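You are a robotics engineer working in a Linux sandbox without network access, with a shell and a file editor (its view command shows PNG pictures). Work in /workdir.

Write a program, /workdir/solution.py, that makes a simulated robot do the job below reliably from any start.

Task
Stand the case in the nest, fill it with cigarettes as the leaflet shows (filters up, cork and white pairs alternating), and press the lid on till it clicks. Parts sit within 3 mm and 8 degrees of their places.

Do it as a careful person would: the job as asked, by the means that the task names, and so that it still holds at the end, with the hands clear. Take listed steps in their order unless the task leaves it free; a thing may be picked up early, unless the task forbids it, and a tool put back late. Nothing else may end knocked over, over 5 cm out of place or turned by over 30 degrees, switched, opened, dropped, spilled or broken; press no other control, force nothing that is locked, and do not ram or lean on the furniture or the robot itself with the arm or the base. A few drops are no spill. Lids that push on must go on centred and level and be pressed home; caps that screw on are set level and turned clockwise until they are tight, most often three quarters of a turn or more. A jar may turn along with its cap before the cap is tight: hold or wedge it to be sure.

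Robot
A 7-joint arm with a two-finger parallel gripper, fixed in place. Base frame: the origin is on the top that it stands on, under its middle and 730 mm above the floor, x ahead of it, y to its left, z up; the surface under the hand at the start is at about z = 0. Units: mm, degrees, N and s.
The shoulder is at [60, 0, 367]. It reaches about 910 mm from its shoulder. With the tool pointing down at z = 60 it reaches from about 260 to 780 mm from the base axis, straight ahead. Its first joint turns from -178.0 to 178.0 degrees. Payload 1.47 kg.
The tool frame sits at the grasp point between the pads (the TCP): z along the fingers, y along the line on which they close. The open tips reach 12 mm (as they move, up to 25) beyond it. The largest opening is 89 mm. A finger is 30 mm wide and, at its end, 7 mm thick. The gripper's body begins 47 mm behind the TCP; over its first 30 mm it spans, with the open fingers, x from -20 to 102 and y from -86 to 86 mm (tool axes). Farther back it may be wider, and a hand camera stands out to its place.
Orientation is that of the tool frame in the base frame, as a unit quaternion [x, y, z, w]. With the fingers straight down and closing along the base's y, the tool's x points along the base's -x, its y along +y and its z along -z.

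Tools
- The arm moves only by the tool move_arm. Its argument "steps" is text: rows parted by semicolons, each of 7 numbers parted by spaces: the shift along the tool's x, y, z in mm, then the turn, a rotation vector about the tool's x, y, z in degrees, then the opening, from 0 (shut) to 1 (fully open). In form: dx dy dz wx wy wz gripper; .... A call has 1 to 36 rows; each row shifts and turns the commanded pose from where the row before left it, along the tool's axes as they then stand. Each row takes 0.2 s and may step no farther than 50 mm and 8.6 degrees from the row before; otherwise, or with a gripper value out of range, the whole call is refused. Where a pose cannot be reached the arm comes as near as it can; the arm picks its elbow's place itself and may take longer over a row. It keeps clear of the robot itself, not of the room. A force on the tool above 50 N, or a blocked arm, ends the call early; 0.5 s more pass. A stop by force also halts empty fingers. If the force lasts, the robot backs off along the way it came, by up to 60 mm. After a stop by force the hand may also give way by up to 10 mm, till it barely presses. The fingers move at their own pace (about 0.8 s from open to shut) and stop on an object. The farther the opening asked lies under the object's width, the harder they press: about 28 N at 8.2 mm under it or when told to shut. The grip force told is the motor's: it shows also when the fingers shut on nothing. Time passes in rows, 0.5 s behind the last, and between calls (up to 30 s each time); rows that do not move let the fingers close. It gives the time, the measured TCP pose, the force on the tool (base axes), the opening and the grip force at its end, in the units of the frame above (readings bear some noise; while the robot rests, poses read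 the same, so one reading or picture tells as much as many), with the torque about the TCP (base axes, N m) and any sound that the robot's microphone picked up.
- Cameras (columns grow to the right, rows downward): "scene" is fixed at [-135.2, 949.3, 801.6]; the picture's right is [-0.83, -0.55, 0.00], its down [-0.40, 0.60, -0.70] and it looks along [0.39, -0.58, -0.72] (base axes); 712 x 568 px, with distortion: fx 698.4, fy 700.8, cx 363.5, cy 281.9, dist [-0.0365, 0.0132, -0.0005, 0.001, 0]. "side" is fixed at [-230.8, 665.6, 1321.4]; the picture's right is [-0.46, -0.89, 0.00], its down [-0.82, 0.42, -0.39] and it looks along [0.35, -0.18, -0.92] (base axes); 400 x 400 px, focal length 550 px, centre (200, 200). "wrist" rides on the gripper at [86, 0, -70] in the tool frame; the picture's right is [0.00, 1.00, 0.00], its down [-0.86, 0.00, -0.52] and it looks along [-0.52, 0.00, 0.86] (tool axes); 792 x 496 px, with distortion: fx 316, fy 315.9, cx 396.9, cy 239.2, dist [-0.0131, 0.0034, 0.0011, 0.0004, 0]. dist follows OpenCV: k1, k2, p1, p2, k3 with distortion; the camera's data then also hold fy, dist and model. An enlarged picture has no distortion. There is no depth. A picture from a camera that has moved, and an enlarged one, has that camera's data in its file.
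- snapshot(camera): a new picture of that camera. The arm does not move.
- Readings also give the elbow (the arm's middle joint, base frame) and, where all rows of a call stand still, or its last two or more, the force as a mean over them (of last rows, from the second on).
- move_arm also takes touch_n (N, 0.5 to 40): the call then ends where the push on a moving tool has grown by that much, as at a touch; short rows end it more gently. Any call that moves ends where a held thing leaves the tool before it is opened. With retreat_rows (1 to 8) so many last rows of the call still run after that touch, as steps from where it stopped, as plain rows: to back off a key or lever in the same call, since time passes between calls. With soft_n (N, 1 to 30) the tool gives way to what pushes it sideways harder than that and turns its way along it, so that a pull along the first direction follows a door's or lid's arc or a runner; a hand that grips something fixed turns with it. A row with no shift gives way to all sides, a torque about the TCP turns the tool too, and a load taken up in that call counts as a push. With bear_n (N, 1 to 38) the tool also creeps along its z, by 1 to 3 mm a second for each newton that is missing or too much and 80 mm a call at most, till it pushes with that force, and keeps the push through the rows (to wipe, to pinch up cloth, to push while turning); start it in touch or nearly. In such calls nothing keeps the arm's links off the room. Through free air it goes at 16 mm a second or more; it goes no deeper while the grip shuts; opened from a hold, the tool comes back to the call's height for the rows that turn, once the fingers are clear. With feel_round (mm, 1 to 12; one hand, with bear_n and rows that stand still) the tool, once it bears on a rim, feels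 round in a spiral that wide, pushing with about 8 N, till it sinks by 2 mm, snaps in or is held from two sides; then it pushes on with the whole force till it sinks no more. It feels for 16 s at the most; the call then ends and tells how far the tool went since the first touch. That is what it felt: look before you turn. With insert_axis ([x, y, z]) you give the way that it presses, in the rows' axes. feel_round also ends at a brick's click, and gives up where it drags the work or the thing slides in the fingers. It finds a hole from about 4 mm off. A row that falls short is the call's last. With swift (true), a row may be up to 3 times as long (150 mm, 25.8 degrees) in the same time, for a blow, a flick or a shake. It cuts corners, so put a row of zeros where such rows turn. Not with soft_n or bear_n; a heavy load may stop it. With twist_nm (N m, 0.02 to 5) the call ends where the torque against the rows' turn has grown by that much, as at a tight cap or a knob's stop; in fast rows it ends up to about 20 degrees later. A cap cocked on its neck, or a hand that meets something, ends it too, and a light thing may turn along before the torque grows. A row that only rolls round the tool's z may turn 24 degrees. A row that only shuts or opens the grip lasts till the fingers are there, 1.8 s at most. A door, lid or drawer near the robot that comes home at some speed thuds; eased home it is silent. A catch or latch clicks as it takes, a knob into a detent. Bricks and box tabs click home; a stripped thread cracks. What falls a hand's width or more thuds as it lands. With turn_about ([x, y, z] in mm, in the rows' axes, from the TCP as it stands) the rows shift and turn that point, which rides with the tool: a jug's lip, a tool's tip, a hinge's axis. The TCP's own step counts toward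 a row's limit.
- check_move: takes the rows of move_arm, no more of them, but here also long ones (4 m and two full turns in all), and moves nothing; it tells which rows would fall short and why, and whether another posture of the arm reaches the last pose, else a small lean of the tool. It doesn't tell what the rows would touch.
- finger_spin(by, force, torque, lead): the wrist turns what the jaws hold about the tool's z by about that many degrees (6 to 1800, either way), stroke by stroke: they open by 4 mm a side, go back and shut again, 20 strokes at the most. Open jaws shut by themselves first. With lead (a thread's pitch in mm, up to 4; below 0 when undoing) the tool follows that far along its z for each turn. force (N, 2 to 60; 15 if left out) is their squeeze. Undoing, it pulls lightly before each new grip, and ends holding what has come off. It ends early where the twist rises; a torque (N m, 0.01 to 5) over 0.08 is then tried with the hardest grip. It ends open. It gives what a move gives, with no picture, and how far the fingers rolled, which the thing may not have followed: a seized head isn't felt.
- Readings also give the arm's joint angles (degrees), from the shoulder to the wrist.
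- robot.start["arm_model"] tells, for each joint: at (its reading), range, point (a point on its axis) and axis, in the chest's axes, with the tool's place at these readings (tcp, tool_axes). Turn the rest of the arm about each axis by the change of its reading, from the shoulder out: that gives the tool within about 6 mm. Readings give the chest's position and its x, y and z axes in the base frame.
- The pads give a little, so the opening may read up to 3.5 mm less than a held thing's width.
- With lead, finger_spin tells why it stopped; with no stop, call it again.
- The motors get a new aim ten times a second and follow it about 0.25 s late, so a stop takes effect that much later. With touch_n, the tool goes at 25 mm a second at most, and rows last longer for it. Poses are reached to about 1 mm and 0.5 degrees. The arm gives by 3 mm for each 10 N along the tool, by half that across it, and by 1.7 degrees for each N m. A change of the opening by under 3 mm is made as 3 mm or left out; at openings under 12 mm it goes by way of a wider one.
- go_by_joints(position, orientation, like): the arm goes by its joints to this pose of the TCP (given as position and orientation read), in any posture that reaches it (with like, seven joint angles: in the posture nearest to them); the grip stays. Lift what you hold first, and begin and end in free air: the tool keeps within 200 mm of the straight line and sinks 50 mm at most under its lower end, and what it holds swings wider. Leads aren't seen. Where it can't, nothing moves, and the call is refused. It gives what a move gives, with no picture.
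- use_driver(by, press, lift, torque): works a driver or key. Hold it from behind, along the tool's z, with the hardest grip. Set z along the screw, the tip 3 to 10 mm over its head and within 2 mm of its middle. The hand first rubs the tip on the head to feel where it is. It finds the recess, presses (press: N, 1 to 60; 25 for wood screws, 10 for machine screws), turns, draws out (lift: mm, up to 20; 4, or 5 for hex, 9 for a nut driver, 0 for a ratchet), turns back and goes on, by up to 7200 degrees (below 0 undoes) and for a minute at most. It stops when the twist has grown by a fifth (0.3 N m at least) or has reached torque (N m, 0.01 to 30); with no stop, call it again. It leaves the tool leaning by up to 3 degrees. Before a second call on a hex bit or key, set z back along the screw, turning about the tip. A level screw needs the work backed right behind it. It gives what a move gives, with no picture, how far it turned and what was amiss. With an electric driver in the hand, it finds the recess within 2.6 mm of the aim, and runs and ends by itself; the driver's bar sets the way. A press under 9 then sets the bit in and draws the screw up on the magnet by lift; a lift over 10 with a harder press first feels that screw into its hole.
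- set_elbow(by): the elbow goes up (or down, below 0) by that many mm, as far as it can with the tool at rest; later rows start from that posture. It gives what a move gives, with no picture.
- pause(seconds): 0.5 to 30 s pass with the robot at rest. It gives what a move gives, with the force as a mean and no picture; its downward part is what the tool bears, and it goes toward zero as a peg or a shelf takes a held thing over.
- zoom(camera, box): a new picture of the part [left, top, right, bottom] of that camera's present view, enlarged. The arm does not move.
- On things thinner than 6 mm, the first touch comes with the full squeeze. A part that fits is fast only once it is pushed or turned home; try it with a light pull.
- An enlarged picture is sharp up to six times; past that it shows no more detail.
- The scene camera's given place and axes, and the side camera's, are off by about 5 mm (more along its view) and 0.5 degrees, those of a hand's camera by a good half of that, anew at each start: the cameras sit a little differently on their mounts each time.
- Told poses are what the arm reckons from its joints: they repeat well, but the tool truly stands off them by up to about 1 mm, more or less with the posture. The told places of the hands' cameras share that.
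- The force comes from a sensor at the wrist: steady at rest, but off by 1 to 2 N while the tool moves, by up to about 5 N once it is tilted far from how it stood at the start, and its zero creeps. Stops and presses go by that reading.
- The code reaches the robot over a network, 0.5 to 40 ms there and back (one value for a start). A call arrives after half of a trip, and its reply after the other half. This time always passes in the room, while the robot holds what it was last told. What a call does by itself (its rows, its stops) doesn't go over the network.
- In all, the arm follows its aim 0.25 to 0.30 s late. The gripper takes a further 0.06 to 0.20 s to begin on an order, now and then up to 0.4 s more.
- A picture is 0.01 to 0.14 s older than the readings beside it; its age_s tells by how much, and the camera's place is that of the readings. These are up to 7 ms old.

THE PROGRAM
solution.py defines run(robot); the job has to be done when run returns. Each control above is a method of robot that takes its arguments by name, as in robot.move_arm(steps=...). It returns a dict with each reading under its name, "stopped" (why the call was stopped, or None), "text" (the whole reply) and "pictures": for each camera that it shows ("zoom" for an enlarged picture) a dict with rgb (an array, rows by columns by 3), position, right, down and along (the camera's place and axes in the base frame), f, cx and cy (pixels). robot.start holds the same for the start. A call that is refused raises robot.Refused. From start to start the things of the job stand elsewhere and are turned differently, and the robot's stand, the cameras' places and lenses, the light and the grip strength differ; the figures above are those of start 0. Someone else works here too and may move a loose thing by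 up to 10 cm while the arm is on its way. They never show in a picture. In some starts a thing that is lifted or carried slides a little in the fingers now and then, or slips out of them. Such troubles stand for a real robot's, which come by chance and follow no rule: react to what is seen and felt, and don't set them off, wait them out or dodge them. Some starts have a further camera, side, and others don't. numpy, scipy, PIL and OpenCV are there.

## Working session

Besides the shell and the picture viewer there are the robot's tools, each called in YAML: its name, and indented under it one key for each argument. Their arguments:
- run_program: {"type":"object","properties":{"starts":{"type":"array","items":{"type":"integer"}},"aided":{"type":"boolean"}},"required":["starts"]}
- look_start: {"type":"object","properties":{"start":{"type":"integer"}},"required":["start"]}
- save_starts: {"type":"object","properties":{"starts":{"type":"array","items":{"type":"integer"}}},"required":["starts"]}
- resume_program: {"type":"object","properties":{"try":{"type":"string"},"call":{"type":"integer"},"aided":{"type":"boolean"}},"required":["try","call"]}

Start 0 reads:
clock: 0.0
position: [-78.6, 506.6, 352.1]
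orientation: [0.0, 1.0, 0.0, 0.0]
contact_force: [0.0, 0.0, 0.0]
moment: [0.0, 0.0, 0.0]
width: 88.8
gripper_force: 0.0
joint angles: [99.5, 9.8, 6.3, 100.8, -1.1, 69.4, -73.9]
elbow: [38.1, 99.0, 647.1]
chest position: [0.0, 0.0, 367.1]
chest axes: [[1.0, -0.0002, 0.0], [0.0002, 1.0, 0.0], [0.0, 0.0, 1.0]]
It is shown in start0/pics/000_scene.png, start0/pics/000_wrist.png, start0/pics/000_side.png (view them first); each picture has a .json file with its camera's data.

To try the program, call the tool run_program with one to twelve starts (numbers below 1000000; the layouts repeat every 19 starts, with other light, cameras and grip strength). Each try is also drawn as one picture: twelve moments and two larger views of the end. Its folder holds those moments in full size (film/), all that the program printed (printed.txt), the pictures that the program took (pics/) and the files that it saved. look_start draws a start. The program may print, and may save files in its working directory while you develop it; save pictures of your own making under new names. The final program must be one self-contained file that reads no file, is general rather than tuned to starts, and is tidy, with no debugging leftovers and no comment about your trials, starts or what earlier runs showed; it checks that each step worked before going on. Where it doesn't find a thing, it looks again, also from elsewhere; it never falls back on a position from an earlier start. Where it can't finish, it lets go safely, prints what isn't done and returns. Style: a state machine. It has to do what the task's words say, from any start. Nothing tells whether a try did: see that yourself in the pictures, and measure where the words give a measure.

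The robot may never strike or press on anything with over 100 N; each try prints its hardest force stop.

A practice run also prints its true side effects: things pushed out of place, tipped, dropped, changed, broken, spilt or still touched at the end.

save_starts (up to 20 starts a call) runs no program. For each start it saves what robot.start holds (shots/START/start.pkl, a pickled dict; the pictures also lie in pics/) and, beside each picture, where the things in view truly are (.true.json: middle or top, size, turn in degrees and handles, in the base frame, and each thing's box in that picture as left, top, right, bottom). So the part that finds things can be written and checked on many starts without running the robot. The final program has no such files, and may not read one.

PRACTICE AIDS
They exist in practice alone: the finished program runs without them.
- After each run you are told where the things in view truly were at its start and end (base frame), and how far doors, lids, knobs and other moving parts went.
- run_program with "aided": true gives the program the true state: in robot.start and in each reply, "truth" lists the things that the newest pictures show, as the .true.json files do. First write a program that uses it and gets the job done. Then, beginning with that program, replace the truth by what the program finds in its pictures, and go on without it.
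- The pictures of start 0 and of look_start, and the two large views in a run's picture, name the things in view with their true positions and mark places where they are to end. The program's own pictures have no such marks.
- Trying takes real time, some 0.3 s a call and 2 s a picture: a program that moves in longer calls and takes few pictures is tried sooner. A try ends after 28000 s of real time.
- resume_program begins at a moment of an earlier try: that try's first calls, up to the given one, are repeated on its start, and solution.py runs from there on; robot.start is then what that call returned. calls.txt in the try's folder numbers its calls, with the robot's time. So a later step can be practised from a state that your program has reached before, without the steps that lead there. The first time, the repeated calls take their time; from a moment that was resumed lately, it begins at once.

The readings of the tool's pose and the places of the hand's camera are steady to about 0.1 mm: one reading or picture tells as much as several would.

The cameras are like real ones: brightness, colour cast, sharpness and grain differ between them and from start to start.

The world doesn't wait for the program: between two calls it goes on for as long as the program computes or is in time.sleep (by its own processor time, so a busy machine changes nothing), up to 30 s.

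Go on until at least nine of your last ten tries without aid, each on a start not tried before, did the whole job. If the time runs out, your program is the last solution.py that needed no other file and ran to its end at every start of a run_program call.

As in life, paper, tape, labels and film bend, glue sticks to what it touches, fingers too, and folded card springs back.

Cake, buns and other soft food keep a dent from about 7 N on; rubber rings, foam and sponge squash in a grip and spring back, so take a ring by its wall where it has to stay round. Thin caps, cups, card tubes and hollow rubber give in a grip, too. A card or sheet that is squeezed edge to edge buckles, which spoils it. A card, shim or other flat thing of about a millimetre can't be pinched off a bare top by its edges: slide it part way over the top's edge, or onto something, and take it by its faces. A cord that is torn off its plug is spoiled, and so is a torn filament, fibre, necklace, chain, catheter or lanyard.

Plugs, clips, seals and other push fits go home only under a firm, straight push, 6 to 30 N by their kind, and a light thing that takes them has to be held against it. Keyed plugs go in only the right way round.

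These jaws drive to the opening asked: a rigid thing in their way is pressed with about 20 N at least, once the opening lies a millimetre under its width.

```bash
cd /workdir; ls -laR . | head -50; cat start0/pics/*.json; nproc; free -g; python3 -V
```

```text
.:
total 16
drwxr-xr-x  4 agent agent 4096 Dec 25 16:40 .
drwxr-xr-x 22 root  root  4096 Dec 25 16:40 ..
drwxr-xr-x  2 agent agent 4096 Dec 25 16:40 pics
drwxr-xr-x  3 agent agent 4096 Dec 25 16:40 start0

./pics:
total 8
drwxr-xr-x 2 agent agent 4096 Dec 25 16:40 .
drwxr-xr-x 4 agent agent 4096 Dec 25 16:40 ..

./start0:
total 12
drwxr-xr-x 3 agent agent 4096 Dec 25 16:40 .
drwxr-xr-x 4 agent agent 4096 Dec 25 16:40 ..
drwxr-xr-x 2 agent agent 4096 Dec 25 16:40 pics

./start0/pics:
total 1280
drwxr-xr-x 2 agent agent   4096 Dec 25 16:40 .
drwxr-xr-x 3 agent agent   4096 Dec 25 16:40 ..
-rw-r--r-- 1 agent agent    275 Jan  1  1970 000_scene.json
-rw-r--r-- 1 agent agent 553902 Jan  1  1970 000_scene.png
-rw-r--r-- 1 agent agent    197 Jan  1  1970 000_side.json
-rw-r--r-- 1 agent agent 263210 Jan  1  1970 000_side.png
-rw-r--r-- 1 agent agent    270 Jan  1  1970 000_wrist.json
-rw-r--r-- 1 agent agent 465134 Jan  1  1970 000_wrist.png
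{"position": [-135.2, 949.3, 801.6], "right": [-0.8337, -0.5523, 0.0], "down": [-0.3956, 0.5972, -0.6977], "along": [0.3853, -0.5816, -0.7164], "f": 698.4, "cx": 363.5, "cy": 281.9, "fy": 700.8, "dist": [-0.0365, 0.0132, -0.0005, 0.001, 0], "model": "radial", "age_s": 0.026}{"position": [-230.8, 665.6, 1321.4], "right": [-0.4582, -0.8889, 0.0], "down": [-0.8167, 0.421, -0.3947], "along": [0.3508, -0.1808, -0.9188], "f": 549.5, "cx": 200.0, "cy": 200.0, "age_s": 0.018}{"position": [-165.0, 506.4, 422.4], "right": [-0.0004, 1.0, 0.0011], "down": [0.8566, -0.0003, 0.516], "along": [0.516, 0.0011, -0.8566], "f": 316.0, "cx": 396.9, "cy": 239.2, "fy": 315.9, "dist": [-0.0131, 0.0034, 0.0011, 0.0004, 0], "model": "radial", "age_s": 0.043}2
               total        used        free      shared  buff/cache   available
Mem:               3           0           3           0           0           3
Swap:              0           0           0
Python 3.13.15
```

View /workdir/start0/pics/000_scene.png

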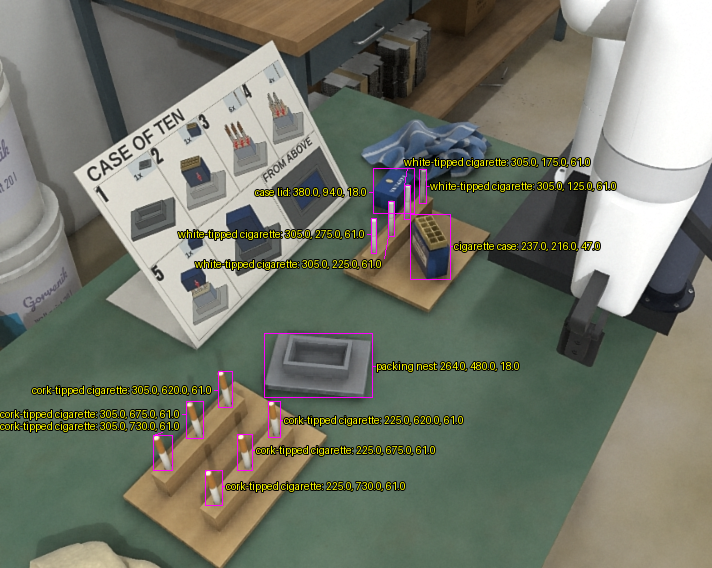

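View /workdir/start0/pics/000_wrist.png

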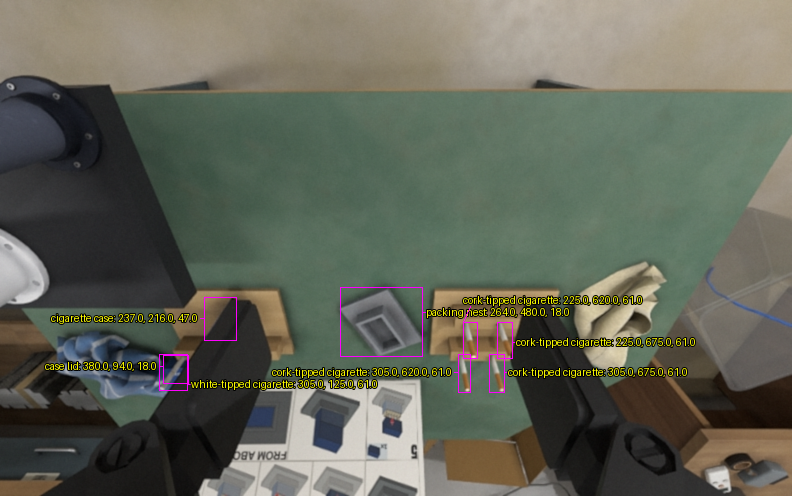

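View /workdir/start0/pics/000_side.png

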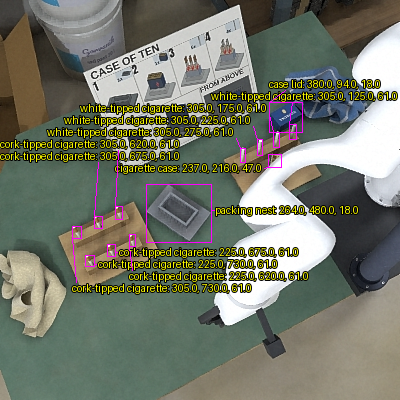

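save_starts:
  starts: [0,1,2,3,4,5,6,7,8,9,10,11,12,13,14,15,16,17,18]

```text
shots/0: start.pkl, pics/000_scene.true.json, pics/000_wrist.true.json, pics/000_side.true.json
shots/1: start.pkl, pics/000_scene.true.json, pics/000_wrist.true.json, pics/000_side.true.json
shots/2: start.pkl, pics/000_scene.true.json, pics/000_wrist.true.json, pics/000_side.true.json
shots/3: start.pkl, pics/000_scene.true.json, pics/000_wrist.true.json, pics/000_side.true.json
shots/4: start.pkl, pics/000_scene.true.json, pics/000_wrist.true.json, pics/000_side.true.json
shots/5: start.pkl, pics/000_scene.true.json, pics/000_wrist.true.json, pics/000_side.true.json
shots/6: start.pkl, pics/000_scene.true.json, pics/000_wrist.true.json, pics/000_side.true.json
shots/7: start.pkl, pics/000_scene.true.json, pics/000_wrist.true.json, pics/000_side.true.json
shots/8: start.pkl, pics/000_scene.true.json, pics/000_wrist.true.json, pics/000_side.true.json
shots/9: start.pkl, pics/000_scene.true.json, pics/000_wrist.true.json, pics/000_side.true.json
shots/10: start.pkl, pics/000_scene.true.json, pics/000_wrist.true.json, pics/000_side.true.json
shots/11: start.pkl, pics/000_scene.true.json, pics/000_wrist.true.json, pics/000_side.true.json
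shots/12: start.pkl, pics/000_scene.true.json, pics/000_wrist.true.json, pics/000_side.true.json
shots/13: start.pkl, pics/000_scene.true.json, pics/000_wrist.true.json, pics/000_side.true.json
shots/14: start.pkl, pics/000_scene.true.json, pics/000_wrist.true.json, pics/000_side.true.json
shots/15: start.pkl, pics/000_scene.true.json, pics/000_wrist.true.json, pics/000_side.true.json
shots/16: start.pkl, pics/000_scene.true.json, pics/000_wrist.true.json, pics/000_side.true.json
shots/17: start.pkl, pics/000_scene.true.json, pics/000_wrist.true.json, pics/000_side.true.json
shots/18: start.pkl, pics/000_scene.true.json, pics/000_wrist.true.json, pics/000_side.true.json
```

```bash
cd /workdir; ls -R shots | head -40; cat shots/0/pics/*scene.true.json
```

```text
shots:
0
1
10
11
12
13
14
15
16
17
18
2
3
4
5
6
7
8
9

shots/0:
pics
start.pkl

shots/0/pics:
000_scene.json
000_scene.png
000_scene.true.json
000_side.json
000_side.png
000_side.true.json
000_wrist.json
000_wrist.png
000_wrist.true.json

shots/1:
pics
start.pkl

{"time_s": 0.0, "things": [{"name": "packing nest", "centre": [264.0, 480.0, 18.0], "size": [140.0, 96.0, 36.0], "yaw": -153.0, "tilt": 0, "foot_top_z": [0.0, 36.0], "box": [264, 333, 372, 397]}, {"name": "cigarette case", "centre": [237.0, 216.0, 47.0], "size": [73.0, 35.0, 72.0], "yaw": -38.0, "tilt": 0, "foot_top_z": [11.0, 83.0], "box": [410, 214, 450, 279]}, {"name": "cork-tipped cigarette", "centre": [225.0, 730.0, 61.0], "size": [8.0, 8.0, 100.0], "yaw": 90.0, "tilt": 0, "foot_top_z": [11.0, 111.0], "box": [205, 470, 222, 505]}, {"name": "cork-tipped cigarette", "centre": [225.0, 675.0, 61.0], "size": [8.0, 8.0, 100.0], "yaw": 90.0, "tilt": 0, "foot_top_z": [11.0, 111.0], "box": [237, 434, 252, 470]}, {"name": "cork-tipped cigarette", "centre":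 [225.0, 620.0, 61.0], "size": [8.0, 8.0, 100.0], "yaw": 90.0, "tilt": 0, "foot_top_z": [11.0, 111.0], "box": [268, 401, 280, 437]}, {"name": "cork-tipped cigarette", "centre": [305.0, 730.0, 61.0], "size": [8.0, 8.0, 100.0], "yaw": 90.0, "tilt": 0, "foot_top_z": [11.0, 111.0], "box": [153, 435, 172, 470]}, {"name": "cork-tipped cigarette", "centre": [305.0, 675.0, 61.0], "size": [8.0, 8.0, 100.0], "yaw": 90.0, "tilt": 0, "foot_top_z": [11.0, 111.0], "box": [186, 401, 203, 438]}, {"name": "cork-tipped cigarette", "centre": [305.0, 620.0, 61.0], "size": [8.0, 8.0, 100.0], "yaw": 90.0, "tilt": 0, "foot_top_z": [11.0, 111.0], "box": [218, 371, 232, 407]}, {"name": "white-tipped cigarette", "centre": [305.0, 275.0, 61.0], "size": [8.0, 8.0, 100.0], "yaw": 90.0, "tilt": 0, "foot_top_z": [11.0, 111.0], "box": [371, 218, 376, 253]}, {"name": "white-tipped cigarette", "centre": [305.0, 225.0, 61.0], "size": [8.0, 8.0, 100.0], "yaw": 90.0, "tilt": 0, "foot_top_z": [11.0, 111.0], "box": [388, 201, 394, 236]}, {"name": "white-tipped cigarette", "centre": [305.0, 175.0, 61.0], "size": [8.0, 8.0, 100.0], "yaw": 90.0, "tilt": 0, "foot_top_z": [11.0, 111.0], "box": [404, 185, 410, 219]}, {"name": "white-tipped cigarette", "centre": [305.0, 125.0, 61.0], "size": [8.0, 8.0, 100.0], "yaw": 90.0, "tilt": 0, "foot_top_z": [11.0, 111.0], "box": [419, 169, 426, 203]}, {"name": "case lid", "centre": [380.0, 94.0, 18.0], "size": [72.0, 35.0, 48.0], "yaw": -85.0, "tilt": 90, "foot_top_z": [0.0, 35.0], "box": [373, 168, 414, 213]}]}
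```

```bash
cd /workdir; cat > /tmp/a.py <<'E'
import json,pickle,glob
for s in range(19):
    th={}
    for c in ['scene','wrist','side']:
        try: t=json.load(open(f'shots/{s}/pics/000_{c}.true.json'))
        except: continue
        for x in t['things']: th[(x['name'],tuple(x['centre']))]=x
    st=pickle.load(open(f'shots/{s}/start.pkl','rb'))
    print('==',s,st['position'],st['orientation'],list(st['pictures']),st['pictures']['scene']['position'], st['joint angles'] if 'joint angles' in st else '')
    for k,x in th.items():
        if 'tipped' not in x['name']: print('  ',x['name'],x['centre'],x['size'],x['yaw'],x['tilt'],x['foot_top_z'],{k:v for k,v in x.items() if k not in('name','centre','size','yaw','tilt','foot_top_z','box')})
    for n in('cork','white'): print('  ',n,[tuple(int(v) for v in x['centre']) for x in th.values() if x['name'].startswith(n)], set((tuple(x['size']),x['tilt']) for x in th.values() if x['name'].startswith(n)))
st=pickle.load(open(f'shots/0/start.pkl','rb'))
for k,v in st.items():
    if k!='pictures': print(k,repr(v))
print({k:v for k,v in st['pictures']['wrist'].items() if k!='rgb'})
E
python3 /tmp/a.py
```

```text
== 0 [-78.6, 506.6, 352.1] [0.0, 1.0, 0.0, 0.0] ['scene', 'wrist', 'side'] [-135.2  949.3  801.6] [99.5, 9.8, 6.3, 100.8, -1.1, 69.4, -73.9]
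   packing nest [264.0, 480.0, 18.0] [140.0, 96.0, 36.0] -153.0 0 [0.0, 36.0] {}
   cigarette case [237.0, 216.0, 47.0] [73.0, 35.0, 72.0] -38.0 0 [11.0, 83.0] {}
   case lid [380.0, 94.0, 18.0] [72.0, 35.0, 48.0] -85.0 90 [0.0, 35.0] {}
   cork [(225, 730, 61), (225, 675, 61), (225, 620, 61), (305, 730, 61), (305, 675, 61), (305, 620, 61)] {((8.0, 8.0, 100.0), 0)}
   white [(305, 275, 61), (305, 225, 61), (305, 175, 61), (305, 125, 61)] {((8.0, 8.0, 100.0), 0)}
== 1 [368.6, 133.6, 351.4] [0.003, 1.0, 0.002, 0.0] ['scene', 'wrist', 'side'] [-197.9  866.1 1178.7] [62.0, -32.8, -32.3, 138.0, -17.6, 71.3, -139.9]
   packing nest [235.0, 339.0, 18.0] [140.0, 96.0, 36.0] 83.0 0 [0.0, 36.0] {}
   cigarette case [269.0, 160.0, 47.0] [73.0, 35.0, 72.0] -79.0 0 [11.0, 83.0] {}
   case lid [390.0, 0.0, 24.0] [72.0, 35.0, 48.0] -49.0 85 [0.0, 49.0] {}
   white tip stand [297.0, 69.0, 23.0] [210.0, 160.0, 46.0] -105.0 0 [0.0, 46.0] {}
   case leaflet [563.0, 319.0, 133.0] [420.0, 193.0, 265.0] -89.0 0 [0.0, 265.0] {}Traceback (most recent call last):
  File "/tmp/a.py", line 11, in <module>
    if 'tipped' not in x['name']: print('  ',x['name'],x['centre'],x['size'],x['yaw'],x['tilt'],x['foot_top_z'],{k:v for k,v in x.items() if k not in('name','centre','size','yaw','tilt','foot_top_z','box')})
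                                                                   ~^^^^^^^^
KeyError: 'size'
```

```bash
cd /workdir; cat > /tmp/m.py <<'E'
import cv2,numpy as np
for k,ss in enumerate([range(0,6),range(6,12),range(12,18)]):
    ims=[cv2.resize(cv2.imread(f'shots/{s}/pics/000_scene.png'),(712,568)) for s in ss]
    cv2.imwrite(f'/tmp/m{k}.jpg',np.vstack([np.hstack(ims[:3]),np.hstack(ims[3:])]))
E
python3 /tmp/m.py
```

```text
(no output)
```

View /tmp/m0.jpg

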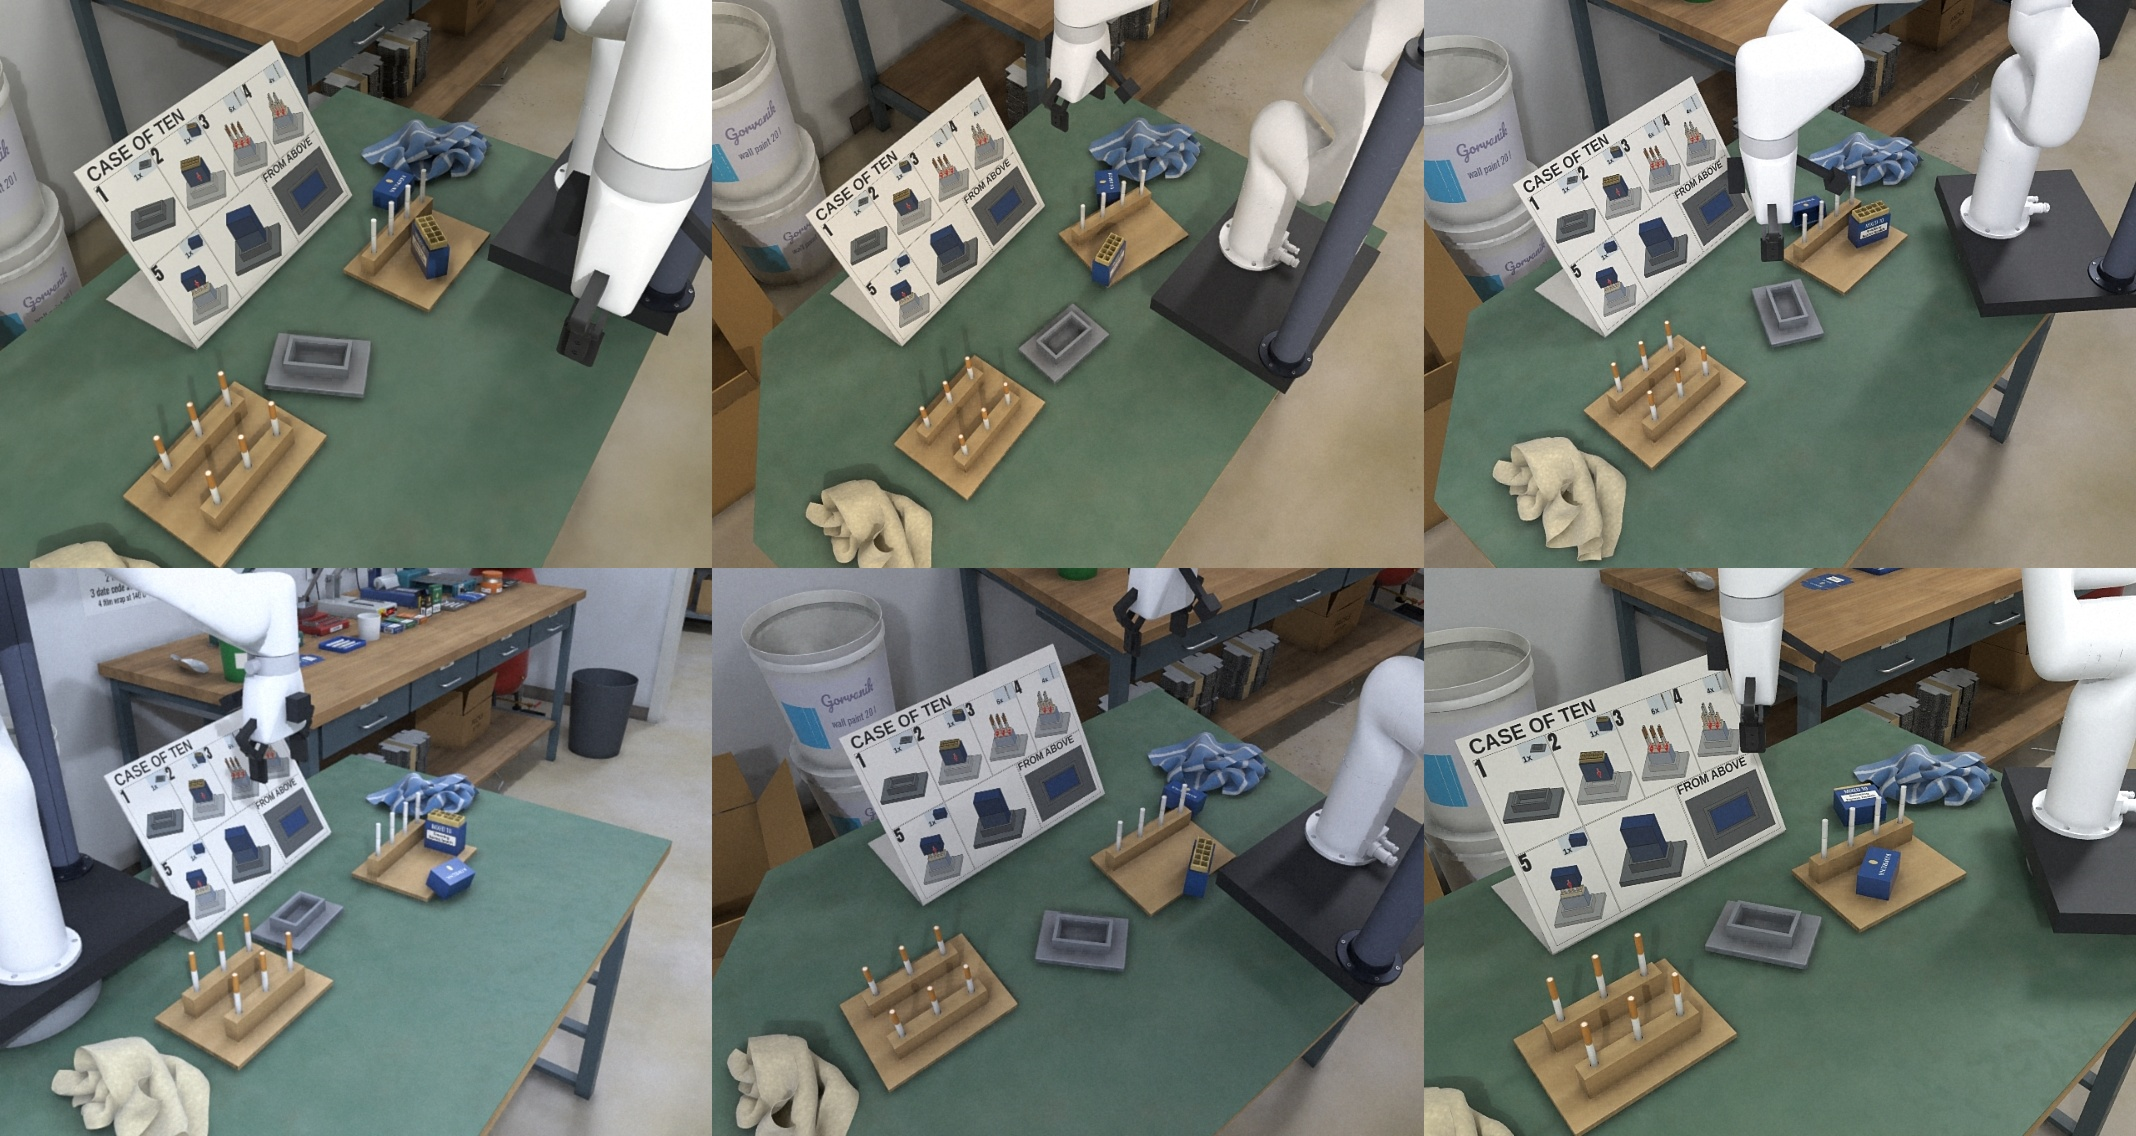

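```bash
cd /workdir; cat > /tmp/a.py <<'E'
import json,pickle,glob
for s in range(19):
    th={}
    for c in ['scene','wrist','side']:
        try: t=json.load(open(f'shots/{s}/pics/000_{c}.true.json'))
        except: continue
        for x in t['things']: th[(x['name'],tuple(x.get('centre',x.get('top',()))))]=x
    st=pickle.load(open(f'shots/{s}/start.pkl','rb'))
    print('==',s,st['position'],st['orientation'],st['pictures']['scene']['position'])
    for k,x in th.items():
        if 'tipped' not in x['name']:
            if 'size' in x: print('  ',x['name'],x['centre'],x['yaw'],x['tilt'],x['foot_top_z'],{k:v for k,v in x.items() if k not in('name','centre','size','yaw','tilt','foot_top_z','box')} or '')
            elif s<2: print('  ',x)
    for n in('cork','white'): print('  ',n,[tuple(int(v) for v in x['centre']) for x in th.values() if x['name'].startswith(n+'-tipped')], set((x['tilt']) for x in th.values() if x['name'].startswith(n+'-tipped')))
st=pickle.load(open(f'shots/0/start.pkl','rb'))
for k,v in st.items():
    if k!='pictures': print(k,repr(v))
print({k:v for k,v in st['pictures']['wrist'].items() if k!='rgb'})
E
python3 /tmp/a.py
```

```text
== 0 [-78.6, 506.6, 352.1] [0.0, 1.0, 0.0, 0.0] [-135.2  949.3  801.6]
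   packing nest [264.0, 480.0, 18.0] -153.0 0 [0.0, 36.0] 
   cigarette case [237.0, 216.0, 47.0] -38.0 0 [11.0, 83.0] 
   case lid [380.0, 94.0, 18.0] -85.0 90 [0.0, 35.0] 
   cork [(225, 730, 61), (225, 675, 61), (225, 620, 61), (305, 730, 61), (305, 675, 61), (305, 620, 61)] {0}
   white [(305, 275, 61), (305, 225, 61), (305, 175, 61), (305, 125, 61)] {0}
== 1 [368.6, 133.6, 351.4] [0.003, 1.0, 0.002, 0.0] [-197.9  866.1 1178.7]
   packing nest [235.0, 339.0, 18.0] 83.0 0 [0.0, 36.0] 
   cigarette case [269.0, 160.0, 47.0] -79.0 0 [11.0, 83.0] 
   case lid [390.0, 0.0, 24.0] -49.0 85 [0.0, 49.0] 
   white tip stand [297.0, 69.0, 23.0] -105.0 0 [0.0, 46.0] 
   case leaflet [563.0, 319.0, 133.0] -89.0 0 [0.0, 265.0] 
   {'name': 'filter flannel', 'centre': [375.0, -153.0, 20.0], 'corners': [[465.0, -199.0, 26.0], [502.0, -80.0, 6.0], [347.0, -71.0, 13.0], [298.0, -240.0, 10.0]], 'top_z': 60.0, 'own_corners': [[363.0, -158.0, 1.0], [298.0, -240.0, 10.0], [328.0, -241.0, 41.0], [498.0, -91.0, 1.0]], 'lies_open': 0.26, 'box': [358, 174, 400, 245]}
   cork [(218, 614, 61), (220, 559, 61), (223, 504, 61), (298, 618, 61), (300, 563, 61), (303, 508, 61)] {0}
   white [(355, 131, 61), (342, 83, 61), (330, 35, 61), (317, -14, 61)] {0}
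== 2 [488.1, 216.9, 284.9] [0.0, 1.0, 0.001, 0.0] [ 536.6 1012.5  980.3]
   packing nest [456.0, 121.0, 18.0] -79.0 0 [0.0, 36.0] 
   cigarette case [279.0, -61.0, 47.0] -157.0 0 [11.0, 83.0] 
   case lid [396.0, -136.0, 24.0] 19.0 107 [0.0, 48.0] 
   cork tip stand [665.0, 290.0, 23.0] -135.0 0 [0.0, 46.0] 
   case leaflet [705.0, -70.0, 133.0] -132.0 0 [0.0, 265.0] 
   white tip stand [329.0, -46.0, 23.0] -135.0 0 [0.0, 46.0] 
   cork [(675, 357, 61), (636, 318, 61), (597, 279, 61), (732, 301, 61), (693, 262, 61), (654, 223, 61)] {0}
   white [(410, -21, 61), (375, -57, 61), (339, -92, 61), (304, -127, 61)] {0}
== 3 [178.0, 399.8, 273.8] [0.0, 1.0, 0.0, 0.0] [ 892.2 -408.3  735.8]
   packing nest [225.0, 371.0, 18.0] 95.0 0 [0.0, 36.0] 
   cigarette case [308.0, 724.0, 47.0] 3.0 0 [11.0, 83.0] 
   case lid [382.0, 612.0, 25.0] 79.0 105 [0.0, 50.0] 
   case leaflet [4.0, 440.0, 133.0] 95.0 0 [0.0, 265.0] 
   cork tip stand [285.0, 175.0, 23.0] 90.0 0 [0.0, 46.0] 
   white tip stand [286.0, 653.0, 23.0] 92.0 0 [0.0, 46.0] 
   cork [(325, 120, 61), (325, 175, 61), (325, 230, 61), (245, 120, 61), (245, 175, 61), (245, 230, 61)] {0}
   white [(249, 576, 61), (247, 626, 61), (245, 676, 61), (243, 726, 61)] {0}
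== 4 [402.0, 136.7, 353.2] [0.0, 1.0, 0.0, 0.0] [-218.3  780.6  825.4]
   packing nest [216.0, 423.0, 18.0] 44.0 0 [0.0, 36.0] 
   cigarette case [190.0, 193.0, 47.0] -56.0 0 [11.0, 83.0] 
   case lid [342.0, 76.0, 24.0] -163.0 73 [0.0, 48.0] 
   white tip stand [265.0, 200.0, 23.0] -90.0 0 [0.0, 46.0] 
   case leaflet [545.0, 387.0, 133.0] -87.0 0 [0.0, 265.0] 
   cork [(225, 730, 61), (225, 675, 61), (225, 620, 61), (305, 730, 61), (305, 675, 61), (305, 620, 61)] {0}
   white [(305, 275, 61), (305, 225, 61), (305, 175, 61), (305, 125, 61)] {0}
== 5 [518.3, 32.9, 254.4] [0.0, 1.0, 0.0, 0.0] [443.4 904.6 713.4]
   packing nest [504.0, 165.0, 18.0] -13.0 0 [0.0, 36.0] 
   cigarette case [365.0, -145.0, 18.0] 17.0 90 [0.0, 35.0] 
   case lid [344.0, 54.0, 29.0] -107.0 90 [11.0, 46.0] 
   case leaflet [701.0, -5.0, 133.0] -136.0 0 [0.0, 265.0] 
   white tip stand [340.0, 27.0, 23.0] -142.0 0 [0.0, 46.0] 
   cork tip stand [658.0, 347.0, 23.0] -138.0 0 [0.0, 46.0] 
   cork [(672, 413, 61), (631, 377, 61), (590, 340, 61), (725, 353, 61), (684, 317, 61), (643, 281, 61)] {0}
   white [(424, 41, 61), (384, 11, 61), (345, -20, 61), (305, -50, 61)] {0}
== 6 [462.1, -30.7, 301.8] [-0.001, 1.0, 0.0, 0.0] [ 547.8  921.  1104. ]
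   packing nest [555.0, 98.0, 18.0] -125.0 0 [0.0, 36.0] 
   cigarette case [506.0, -9.0, 23.0] 121.0 81 [0.0, 45.0] 
   case lid [369.0, -162.0, 24.0] 76.0 98 [0.0, 49.0] 
   white tip stand [336.0, -56.0, 23.0] -143.0 0 [0.0, 46.0] 
   case leaflet [709.0, -51.0, 133.0] -133.0 0 [0.0, 265.0] 
   cork [(683, 354, 61), (641, 318, 61), (599, 283, 61), (734, 293, 61), (692, 257, 61), (650, 222, 61)] {0}
   white [(420, -43, 61), (380, -73, 61), (340, -103, 61), (300, -133, 61)] {0}
== 7 [46.6, 416.3, 321.6] [-0.001, 1.0, 0.0, 0.0] [-158.5  947.2  606.4]
   packing nest [269.0, 354.0, 18.0] -39.0 0 [0.0, 36.0] 
   cigarette case [217.0, 72.0, 47.0] -155.0 0 [11.0, 83.0] 
   case lid [376.0, 36.0, 24.0] -47.0 84 [0.0, 49.0] 
   cork tip stand [267.0, 563.0, 23.0] -94.0 0 [0.0, 46.0] 
   cork [(231, 621, 61), (228, 566, 61), (224, 511, 61), (311, 615, 61), (307, 560, 61), (304, 505, 61)] {0}
   white [(328, 166, 61), (320, 117, 61), (313, 67, 61), (306, 18, 61)] {0}
== 8 [480.0, 107.5, 260.8] [0.0, 1.0, 0.0, 0.001] [626.3 728.  715.7]
   packing nest [483.0, 139.0, 18.0] -62.0 0 [0.0, 36.0] 
   cigarette case [485.0, -108.0, 18.0] 72.0 90 [0.0, 35.0] 
   case lid [392.0, 30.0, 27.0] -102.0 84 [0.0, 53.0] 
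   case leaflet [734.0, -43.0, 133.0] -135.0 0 [0.0, 265.0] 
   white tip stand [326.0, -66.0, 23.0] -132.0 0 [0.0, 46.0] 
   cork tip stand [661.0, 282.0, 23.0] -136.0 0 [0.0, 46.0] 
   cork [(673, 349, 61), (633, 310, 61), (593, 272, 61), (728, 291, 61), (689, 253, 61), (649, 215, 61)] {0}
   white [(406, -37, 61), (372, -74, 61), (339, -111, 61), (305, -148, 61)] {0}
== 9 [530.7, 15.3, 308.8] [0.0, 1.0, 0.0, 0.0] [658.8 957.7 999.9]
   packing nest [517.0, 99.0, 18.0] 31.0 0 [0.0, 36.0] 
   cigarette case [241.0, -16.0, 43.0] 106.0 12 [0.0, 87.0] 
   case lid [365.0, 46.0, 29.0] 50.0 90 [11.0, 46.0] 
   case leaflet [710.0, -40.0, 133.0] -138.0 0 [0.0, 265.0] 
   white tip stand [342.0, -56.0, 23.0] -133.0 0 [0.0, 46.0] 
   cork tip stand [665.0, 290.0, 23.0] -135.0 0 [0.0, 46.0] 
   cork [(675, 357, 61), (636, 318, 61), (597, 279, 61), (732, 301, 61), (693, 262, 61), (654, 223, 61)] {0}
   white [(422, -28, 61), (388, -65, 61), (354, -101, 61), (321, -138, 61)] {0}
== 10 [446.2, 285.1, 312.7] [0.0, 1.0, 0.0, 0.0] [979.   73.6 737.3]
   packing nest [521.0, 146.0, 18.0] 45.0 0 [0.0, 36.0] 
   cigarette case [432.0, -18.0, 36.0] 47.0 0 [0.0, 72.0] 
   case lid [314.0, 141.0, 26.0] 130.0 90 [0.0, 51.0] 
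   cork tip stand [639.0, 329.0, 23.0] -142.0 0 [0.0, 46.0] 
   white tip stand [324.0, 25.0, 23.0] -139.0 0 [0.0, 46.0] 
   case leaflet [671.0, -9.0, 133.0] -135.0 0 [0.0, 265.0] 
   cork [(658, 394, 61), (614, 360, 61), (571, 327, 61), (707, 331, 61), (663, 297, 61), (620, 263, 61)] {0}
   white [(406, 45, 61), (369, 12, 61), (331, -21, 61), (294, -54, 61)] {0}
== 11 [507.8, 137.7, 249.4] [0.0, 1.0, 0.0, 0.0] [689.6 735.6 791.9]
   packing nest [508.0, 178.0, 18.0] -48.0 0 [0.0, 36.0] 
   cigarette case [326.0, 78.0, 47.0] -148.0 0 [11.0, 83.0] 
   case lid [398.0, -70.0, 24.0] 13.0 109 [0.0, 49.0] 
   case leaflet [731.0, 37.0, 133.0] -136.0 0 [0.0, 265.0] 
   white tip stand [324.0, 17.0, 23.0] -132.0 0 [0.0, 46.0] 
   cork tip stand [658.0, 352.0, 23.0] -133.0 0 [0.0, 46.0] 
   cork [(665, 420, 61), (628, 379, 61), (591, 339, 61), (724, 365, 61), (687, 325, 61), (650, 285, 61)] {0}
   white [(404, 46, 61), (371, 9, 61), (337, -28, 61), (304, -65, 61)] {0}
== 12 [500.4, -184.9, 256.4] [0.001, 1.0, 0.0, -0.001] [1.1735e+03 1.1000e+00 6.7550e+02]
   packing nest [469.0, -264.0, 18.0] 59.0 0 [0.0, 36.0] 
   cigarette case [168.0, -358.0, 18.0] -35.0 90 [0.0, 35.0] 
   case lid [310.0, -316.0, 24.0] 165.0 78 [0.0, 48.0] 
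   cork tip stand [725.0, -215.0, 23.0] 180.0 0 [0.0, 46.0] 
   case leaflet [512.0, -498.0, 133.0] 177.0 0 [0.0, 265.0] 
   white tip stand [246.0, -212.0, 23.0] 178.0 0 [0.0, 46.0] 
   cork [(780, -175, 61), (725, -175, 61), (670, -175, 61), (780, -255, 61), (725, -255, 61), (670, -255, 61)] {0}
   white [(320, -254, 61), (270, -253, 61), (220, -252, 61), (170, -250, 61)] {0}
== 13 [399.0, 161.3, 263.0] [0.0, 1.0, 0.0, -0.001] [-85.3 994.8 696.2]
   packing nest [227.0, 472.0, 18.0] 25.0 0 [0.0, 36.0] 
   cigarette case [378.0, 184.0, 43.0] -12.0 11 [0.0, 86.0] 
   case lid [378.0, 281.0, 23.0] -156.0 90 [0.0, 46.0] 
   white tip stand [272.0, 183.0, 23.0] -82.0 0 [0.0, 46.0] 
   case leaflet [533.0, 523.0, 133.0] -91.0 0 [0.0, 265.0] 
   cork [(225, 730, 61), (225, 675, 61), (225, 620, 61), (305, 730, 61), (305, 675, 61), (305, 620, 61)] {0}
   white [(301, 263, 61), (308, 214, 61), (316, 164, 61), (323, 115, 61)] {0}
== 14 [416.0, 116.7, 353.5] [-0.001, 1.0, 0.0, 0.001] [  67.9 1045.3  746.2]
   packing nest [315.0, 407.0, 18.0] 54.0 0 [0.0, 36.0] 
   cigarette case [372.0, 188.0, 43.0] 161.0 10 [0.0, 85.0] 
   case lid [240.0, 252.0, 29.0] 149.0 90 [11.0, 46.0] 
   white tip stand [265.0, 200.0, 23.0] -90.0 0 [0.0, 46.0] 
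   cork [(225, 730, 61), (225, 675, 61), (225, 620, 61), (305, 730, 61), (305, 675, 61), (305, 620, 61)] {0}
   white [(305, 275, 61), (305, 225, 61), (305, 175, 61), (305, 125, 61)] {0}
== 15 [241.8, 427.1, 281.5] [0.0, 1.0, 0.0, 0.0] [ 912.7 -409.6  757.8]
   packing nest [256.0, 391.0, 18.0] -74.0 0 [0.0, 36.0] 
   cigarette case [167.0, 690.0, 36.0] 79.0 0 [0.0, 72.0] 
   case lid [306.0, 719.0, 29.0] 155.0 90 [11.0, 46.0] 
   case leaflet [-7.0, 446.0, 133.0] 88.0 0 [0.0, 265.0] 
   white tip stand [285.0, 650.0, 23.0] 90.0 0 [0.0, 46.0] 
   cork tip stand [291.0, 181.0, 23.0] 92.0 0 [0.0, 46.0] 
   cork [(333, 127, 61), (331, 182, 61), (329, 237, 61), (253, 125, 61), (251, 180, 61), (249, 235, 61)] {0}
   white [(245, 575, 61), (245, 625, 61), (245, 675, 61), (245, 725, 61)] {0}
== 16 [461.4, 35.8, 270.3] [0.0, 1.0, 0.0, 0.0] [ 540.7 1168.7  799. ]
   packing nest [516.0, 153.0, 18.0] -6.0 0 [0.0, 36.0] 
   cigarette case [335.0, -203.0, 42.0] 109.0 10 [0.0, 84.0] 
   case lid [478.0, -60.0, 24.0] -13.0 94 [0.0, 47.0] 
   white tip stand [329.0, -46.0, 23.0] -135.0 0 [0.0, 46.0] 
   case leaflet [744.0, -32.0, 133.0] -133.0 0 [0.0, 265.0] 
   cork tip stand [665.0, 290.0, 23.0] -135.0 0 [0.0, 46.0] 
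   cork [(675, 357, 61), (636, 318, 61), (597, 279, 61), (732, 301, 61), (693, 262, 61), (654, 223, 61)] {0}
   white [(410, -21, 61), (375, -56, 61), (339, -92, 61), (304, -127, 61)] {0}
== 17 [17.2, 497.4, 275.4] [0.0, 1.0, 0.001, 0.0] [ 759.9 1201.6  990.5]
   packing nest [254.0, 407.0, 18.0] 85.0 0 [0.0, 36.0] 
   cigarette case [363.0, 738.0, 41.0] 8.0 9 [0.0, 83.0] 
   case lid [343.0, 657.0, 24.0] -31.0 86 [0.0, 48.0] 
   case leaflet [15.0, 473.0, 133.0] 88.0 0 [0.0, 265.0] 
   white tip stand [235.0, 669.0, 23.0] 84.0 0 [0.0, 46.0] 
   cork [(325, 120, 61), (325, 175, 61), (325, 230, 61), (245, 120, 61), (245, 175, 61), (245, 230, 61)] {0}
   white [(187, 599, 61), (192, 649, 61), (197, 698, 61), (203, 748, 61)] {0}
== 18 [-24.2, 505.6, 352.6] [-0.001, 1.0, 0.0, 0.0] [724.4 -33.4 746.4]
   packing nest [336.0, 385.0, 18.0] 115.0 0 [0.0, 36.0] 
   cigarette case [169.0, 716.0, 42.0] 161.0 9 [0.0, 84.0] 
   case lid [385.0, 699.0, 25.0] -136.0 83 [0.0, 50.0] 
   case leaflet [20.0, 521.0, 133.0] 90.0 0 [0.0, 265.0] 
   cork [(325, 120, 61), (325, 175, 61), (325, 230, 61), (245, 120, 61), (245, 175, 61), (245, 230, 61)] {0}
   white [(244, 602, 61), (244, 652, 61), (245, 702, 61), (245, 752, 61)] {0}
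stopped None
text 'clock: 0.0\nposition: [-78.6, 506.6, 352.1]\norientation: [0.0, 1.0, 0.0, 0.0]\ncontact_force: [0.0, 0.0, 0.0]\nmoment: [0.0, 0.0, 0.0]\nwidth: 88.8\ngripper_force: 0.0\njoint angles: [99.5, 9.8, 6.3, 100.8, -1.1, 69.4, -73.9]\nelbow: [38.1, 99.0, 647.1]\nchest position: [0.0, 0.0, 367.1]\nchest axes: [[1.0, -0.0002, 0.0], [0.0002, 1.0, 0.0], [0.0, 0.0, 1.0]]'
clock 0.0
position [-78.6, 506.6, 352.1]
orientation [0.0, 1.0, 0.0, 0.0]
contact_force [0.0, 0.0, 0.0]
moment [0.0, 0.0, 0.0]
width 88.8
gripper_force 0.0
joint angles [99.5, 9.8, 6.3, 100.8, -1.1, 69.4, -73.9]
elbow [38.1, 99.0, 647.1]
chest position [0.0, 0.0, 367.1]
chest axes [[1.0, -0.0002, 0.0], [0.0002, 1.0, 0.0], [0.0, 0.0, 1.0]]
arm_model {'at': [99.5, 9.81, 6.29, 100.82, -1.13, 69.43, -73.91], 'range': [[-175.0, 175.0], [-116.0, 118.0], [-175.0, 175.0], [-3.0, 181.0], [-175.0, 175.0], [-95.0, 178.0], [-175.0, 175.0]], 'point': [[60.0, 0.0, 0.0], [60.0, 0.0, 0.0], [51.8, 49.2, 288.7], [37.6, 99.0, 279.9], [-57.4, 433.7, 232.1], [-57.4, 433.7, 232.1], [-78.5, 506.7, 135.1]], 'axis': [[0.0, 0.0, 1.0], [-0.9863, -0.165, 0.0], [-0.0281, 0.1681, 0.9854], [-0.9625, -0.2705, 0.0187], [-0.2596, 0.8996, -0.3513], [-0.9608, -0.2773, 0.0002], [-0.0002, 0.0001, -1.0]], 'slides': [False, False, False, False, False, False, False], 'tcp': [-78.5, 506.7, -14.7], 'tool_axes': [[-1.0, -0.0001, 0.0002], [-0.0001, 1.0, 0.0001], [-0.0002, 0.0001, -1.0]]}
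{'position': array([-165. ,  506.4,  422.4]), 'right': array([-4.0e-04,  1.0e+00,  1.1e-03]), 'down': array([ 8.566e-01, -3.000e-04,  5.160e-01]), 'along': array([ 0.516 ,  0.0011, -0.8566]), 'f': 316.0, 'cx': 396.9, 'cy': 239.2, 'fy': 315.9, 'dist': array([-0.0131,  0.0034,  0.0011,  0.0004,  0.    ]), 'model': 'radial', 'age_s': 0.043}
```

```bash
cd /workdir; cat > /tmp/m.py <<'E'
import cv2,numpy as np,json
ims=[]
for s in range(19):
    im=cv2.imread(f'shots/{s}/pics/000_scene.png')
    t=json.load(open(f'shots/{s}/pics/000_scene.true.json'))['things']
    b=np.array([x['box'] for x in t if x['name'] in('cigarette case','case lid','white-tipped cigarette')])
    c=(b[:,:2].min(0)+b[:,2:].max(0))/2; r=max((b[:,2:].max(0)-b[:,:2].min(0)).max()/2+20,70)
    k=240/r
    M=np.array([[k,0,240-k*c[0]],[0,k,240-k*c[1]]])
    o=cv2.warpAffine(im,M,(480,480),flags=cv2.INTER_CUBIC)
    cv2.putText(o,str(s),(5,25),0,1,(0,255,255),2)
    ims.append(o)
ims.append(ims[0]*0)
cv2.imwrite('/tmp/m0.jpg',np.vstack([np.hstack(ims[i:i+4]) for i in (0,4,8)]))
cv2.imwrite('/tmp/m1.jpg',np.vstack([np.hstack(ims[i:i+4]) for i in (12,16)]))
E
python3 /tmp/m.py
```

```text
(no output)
```

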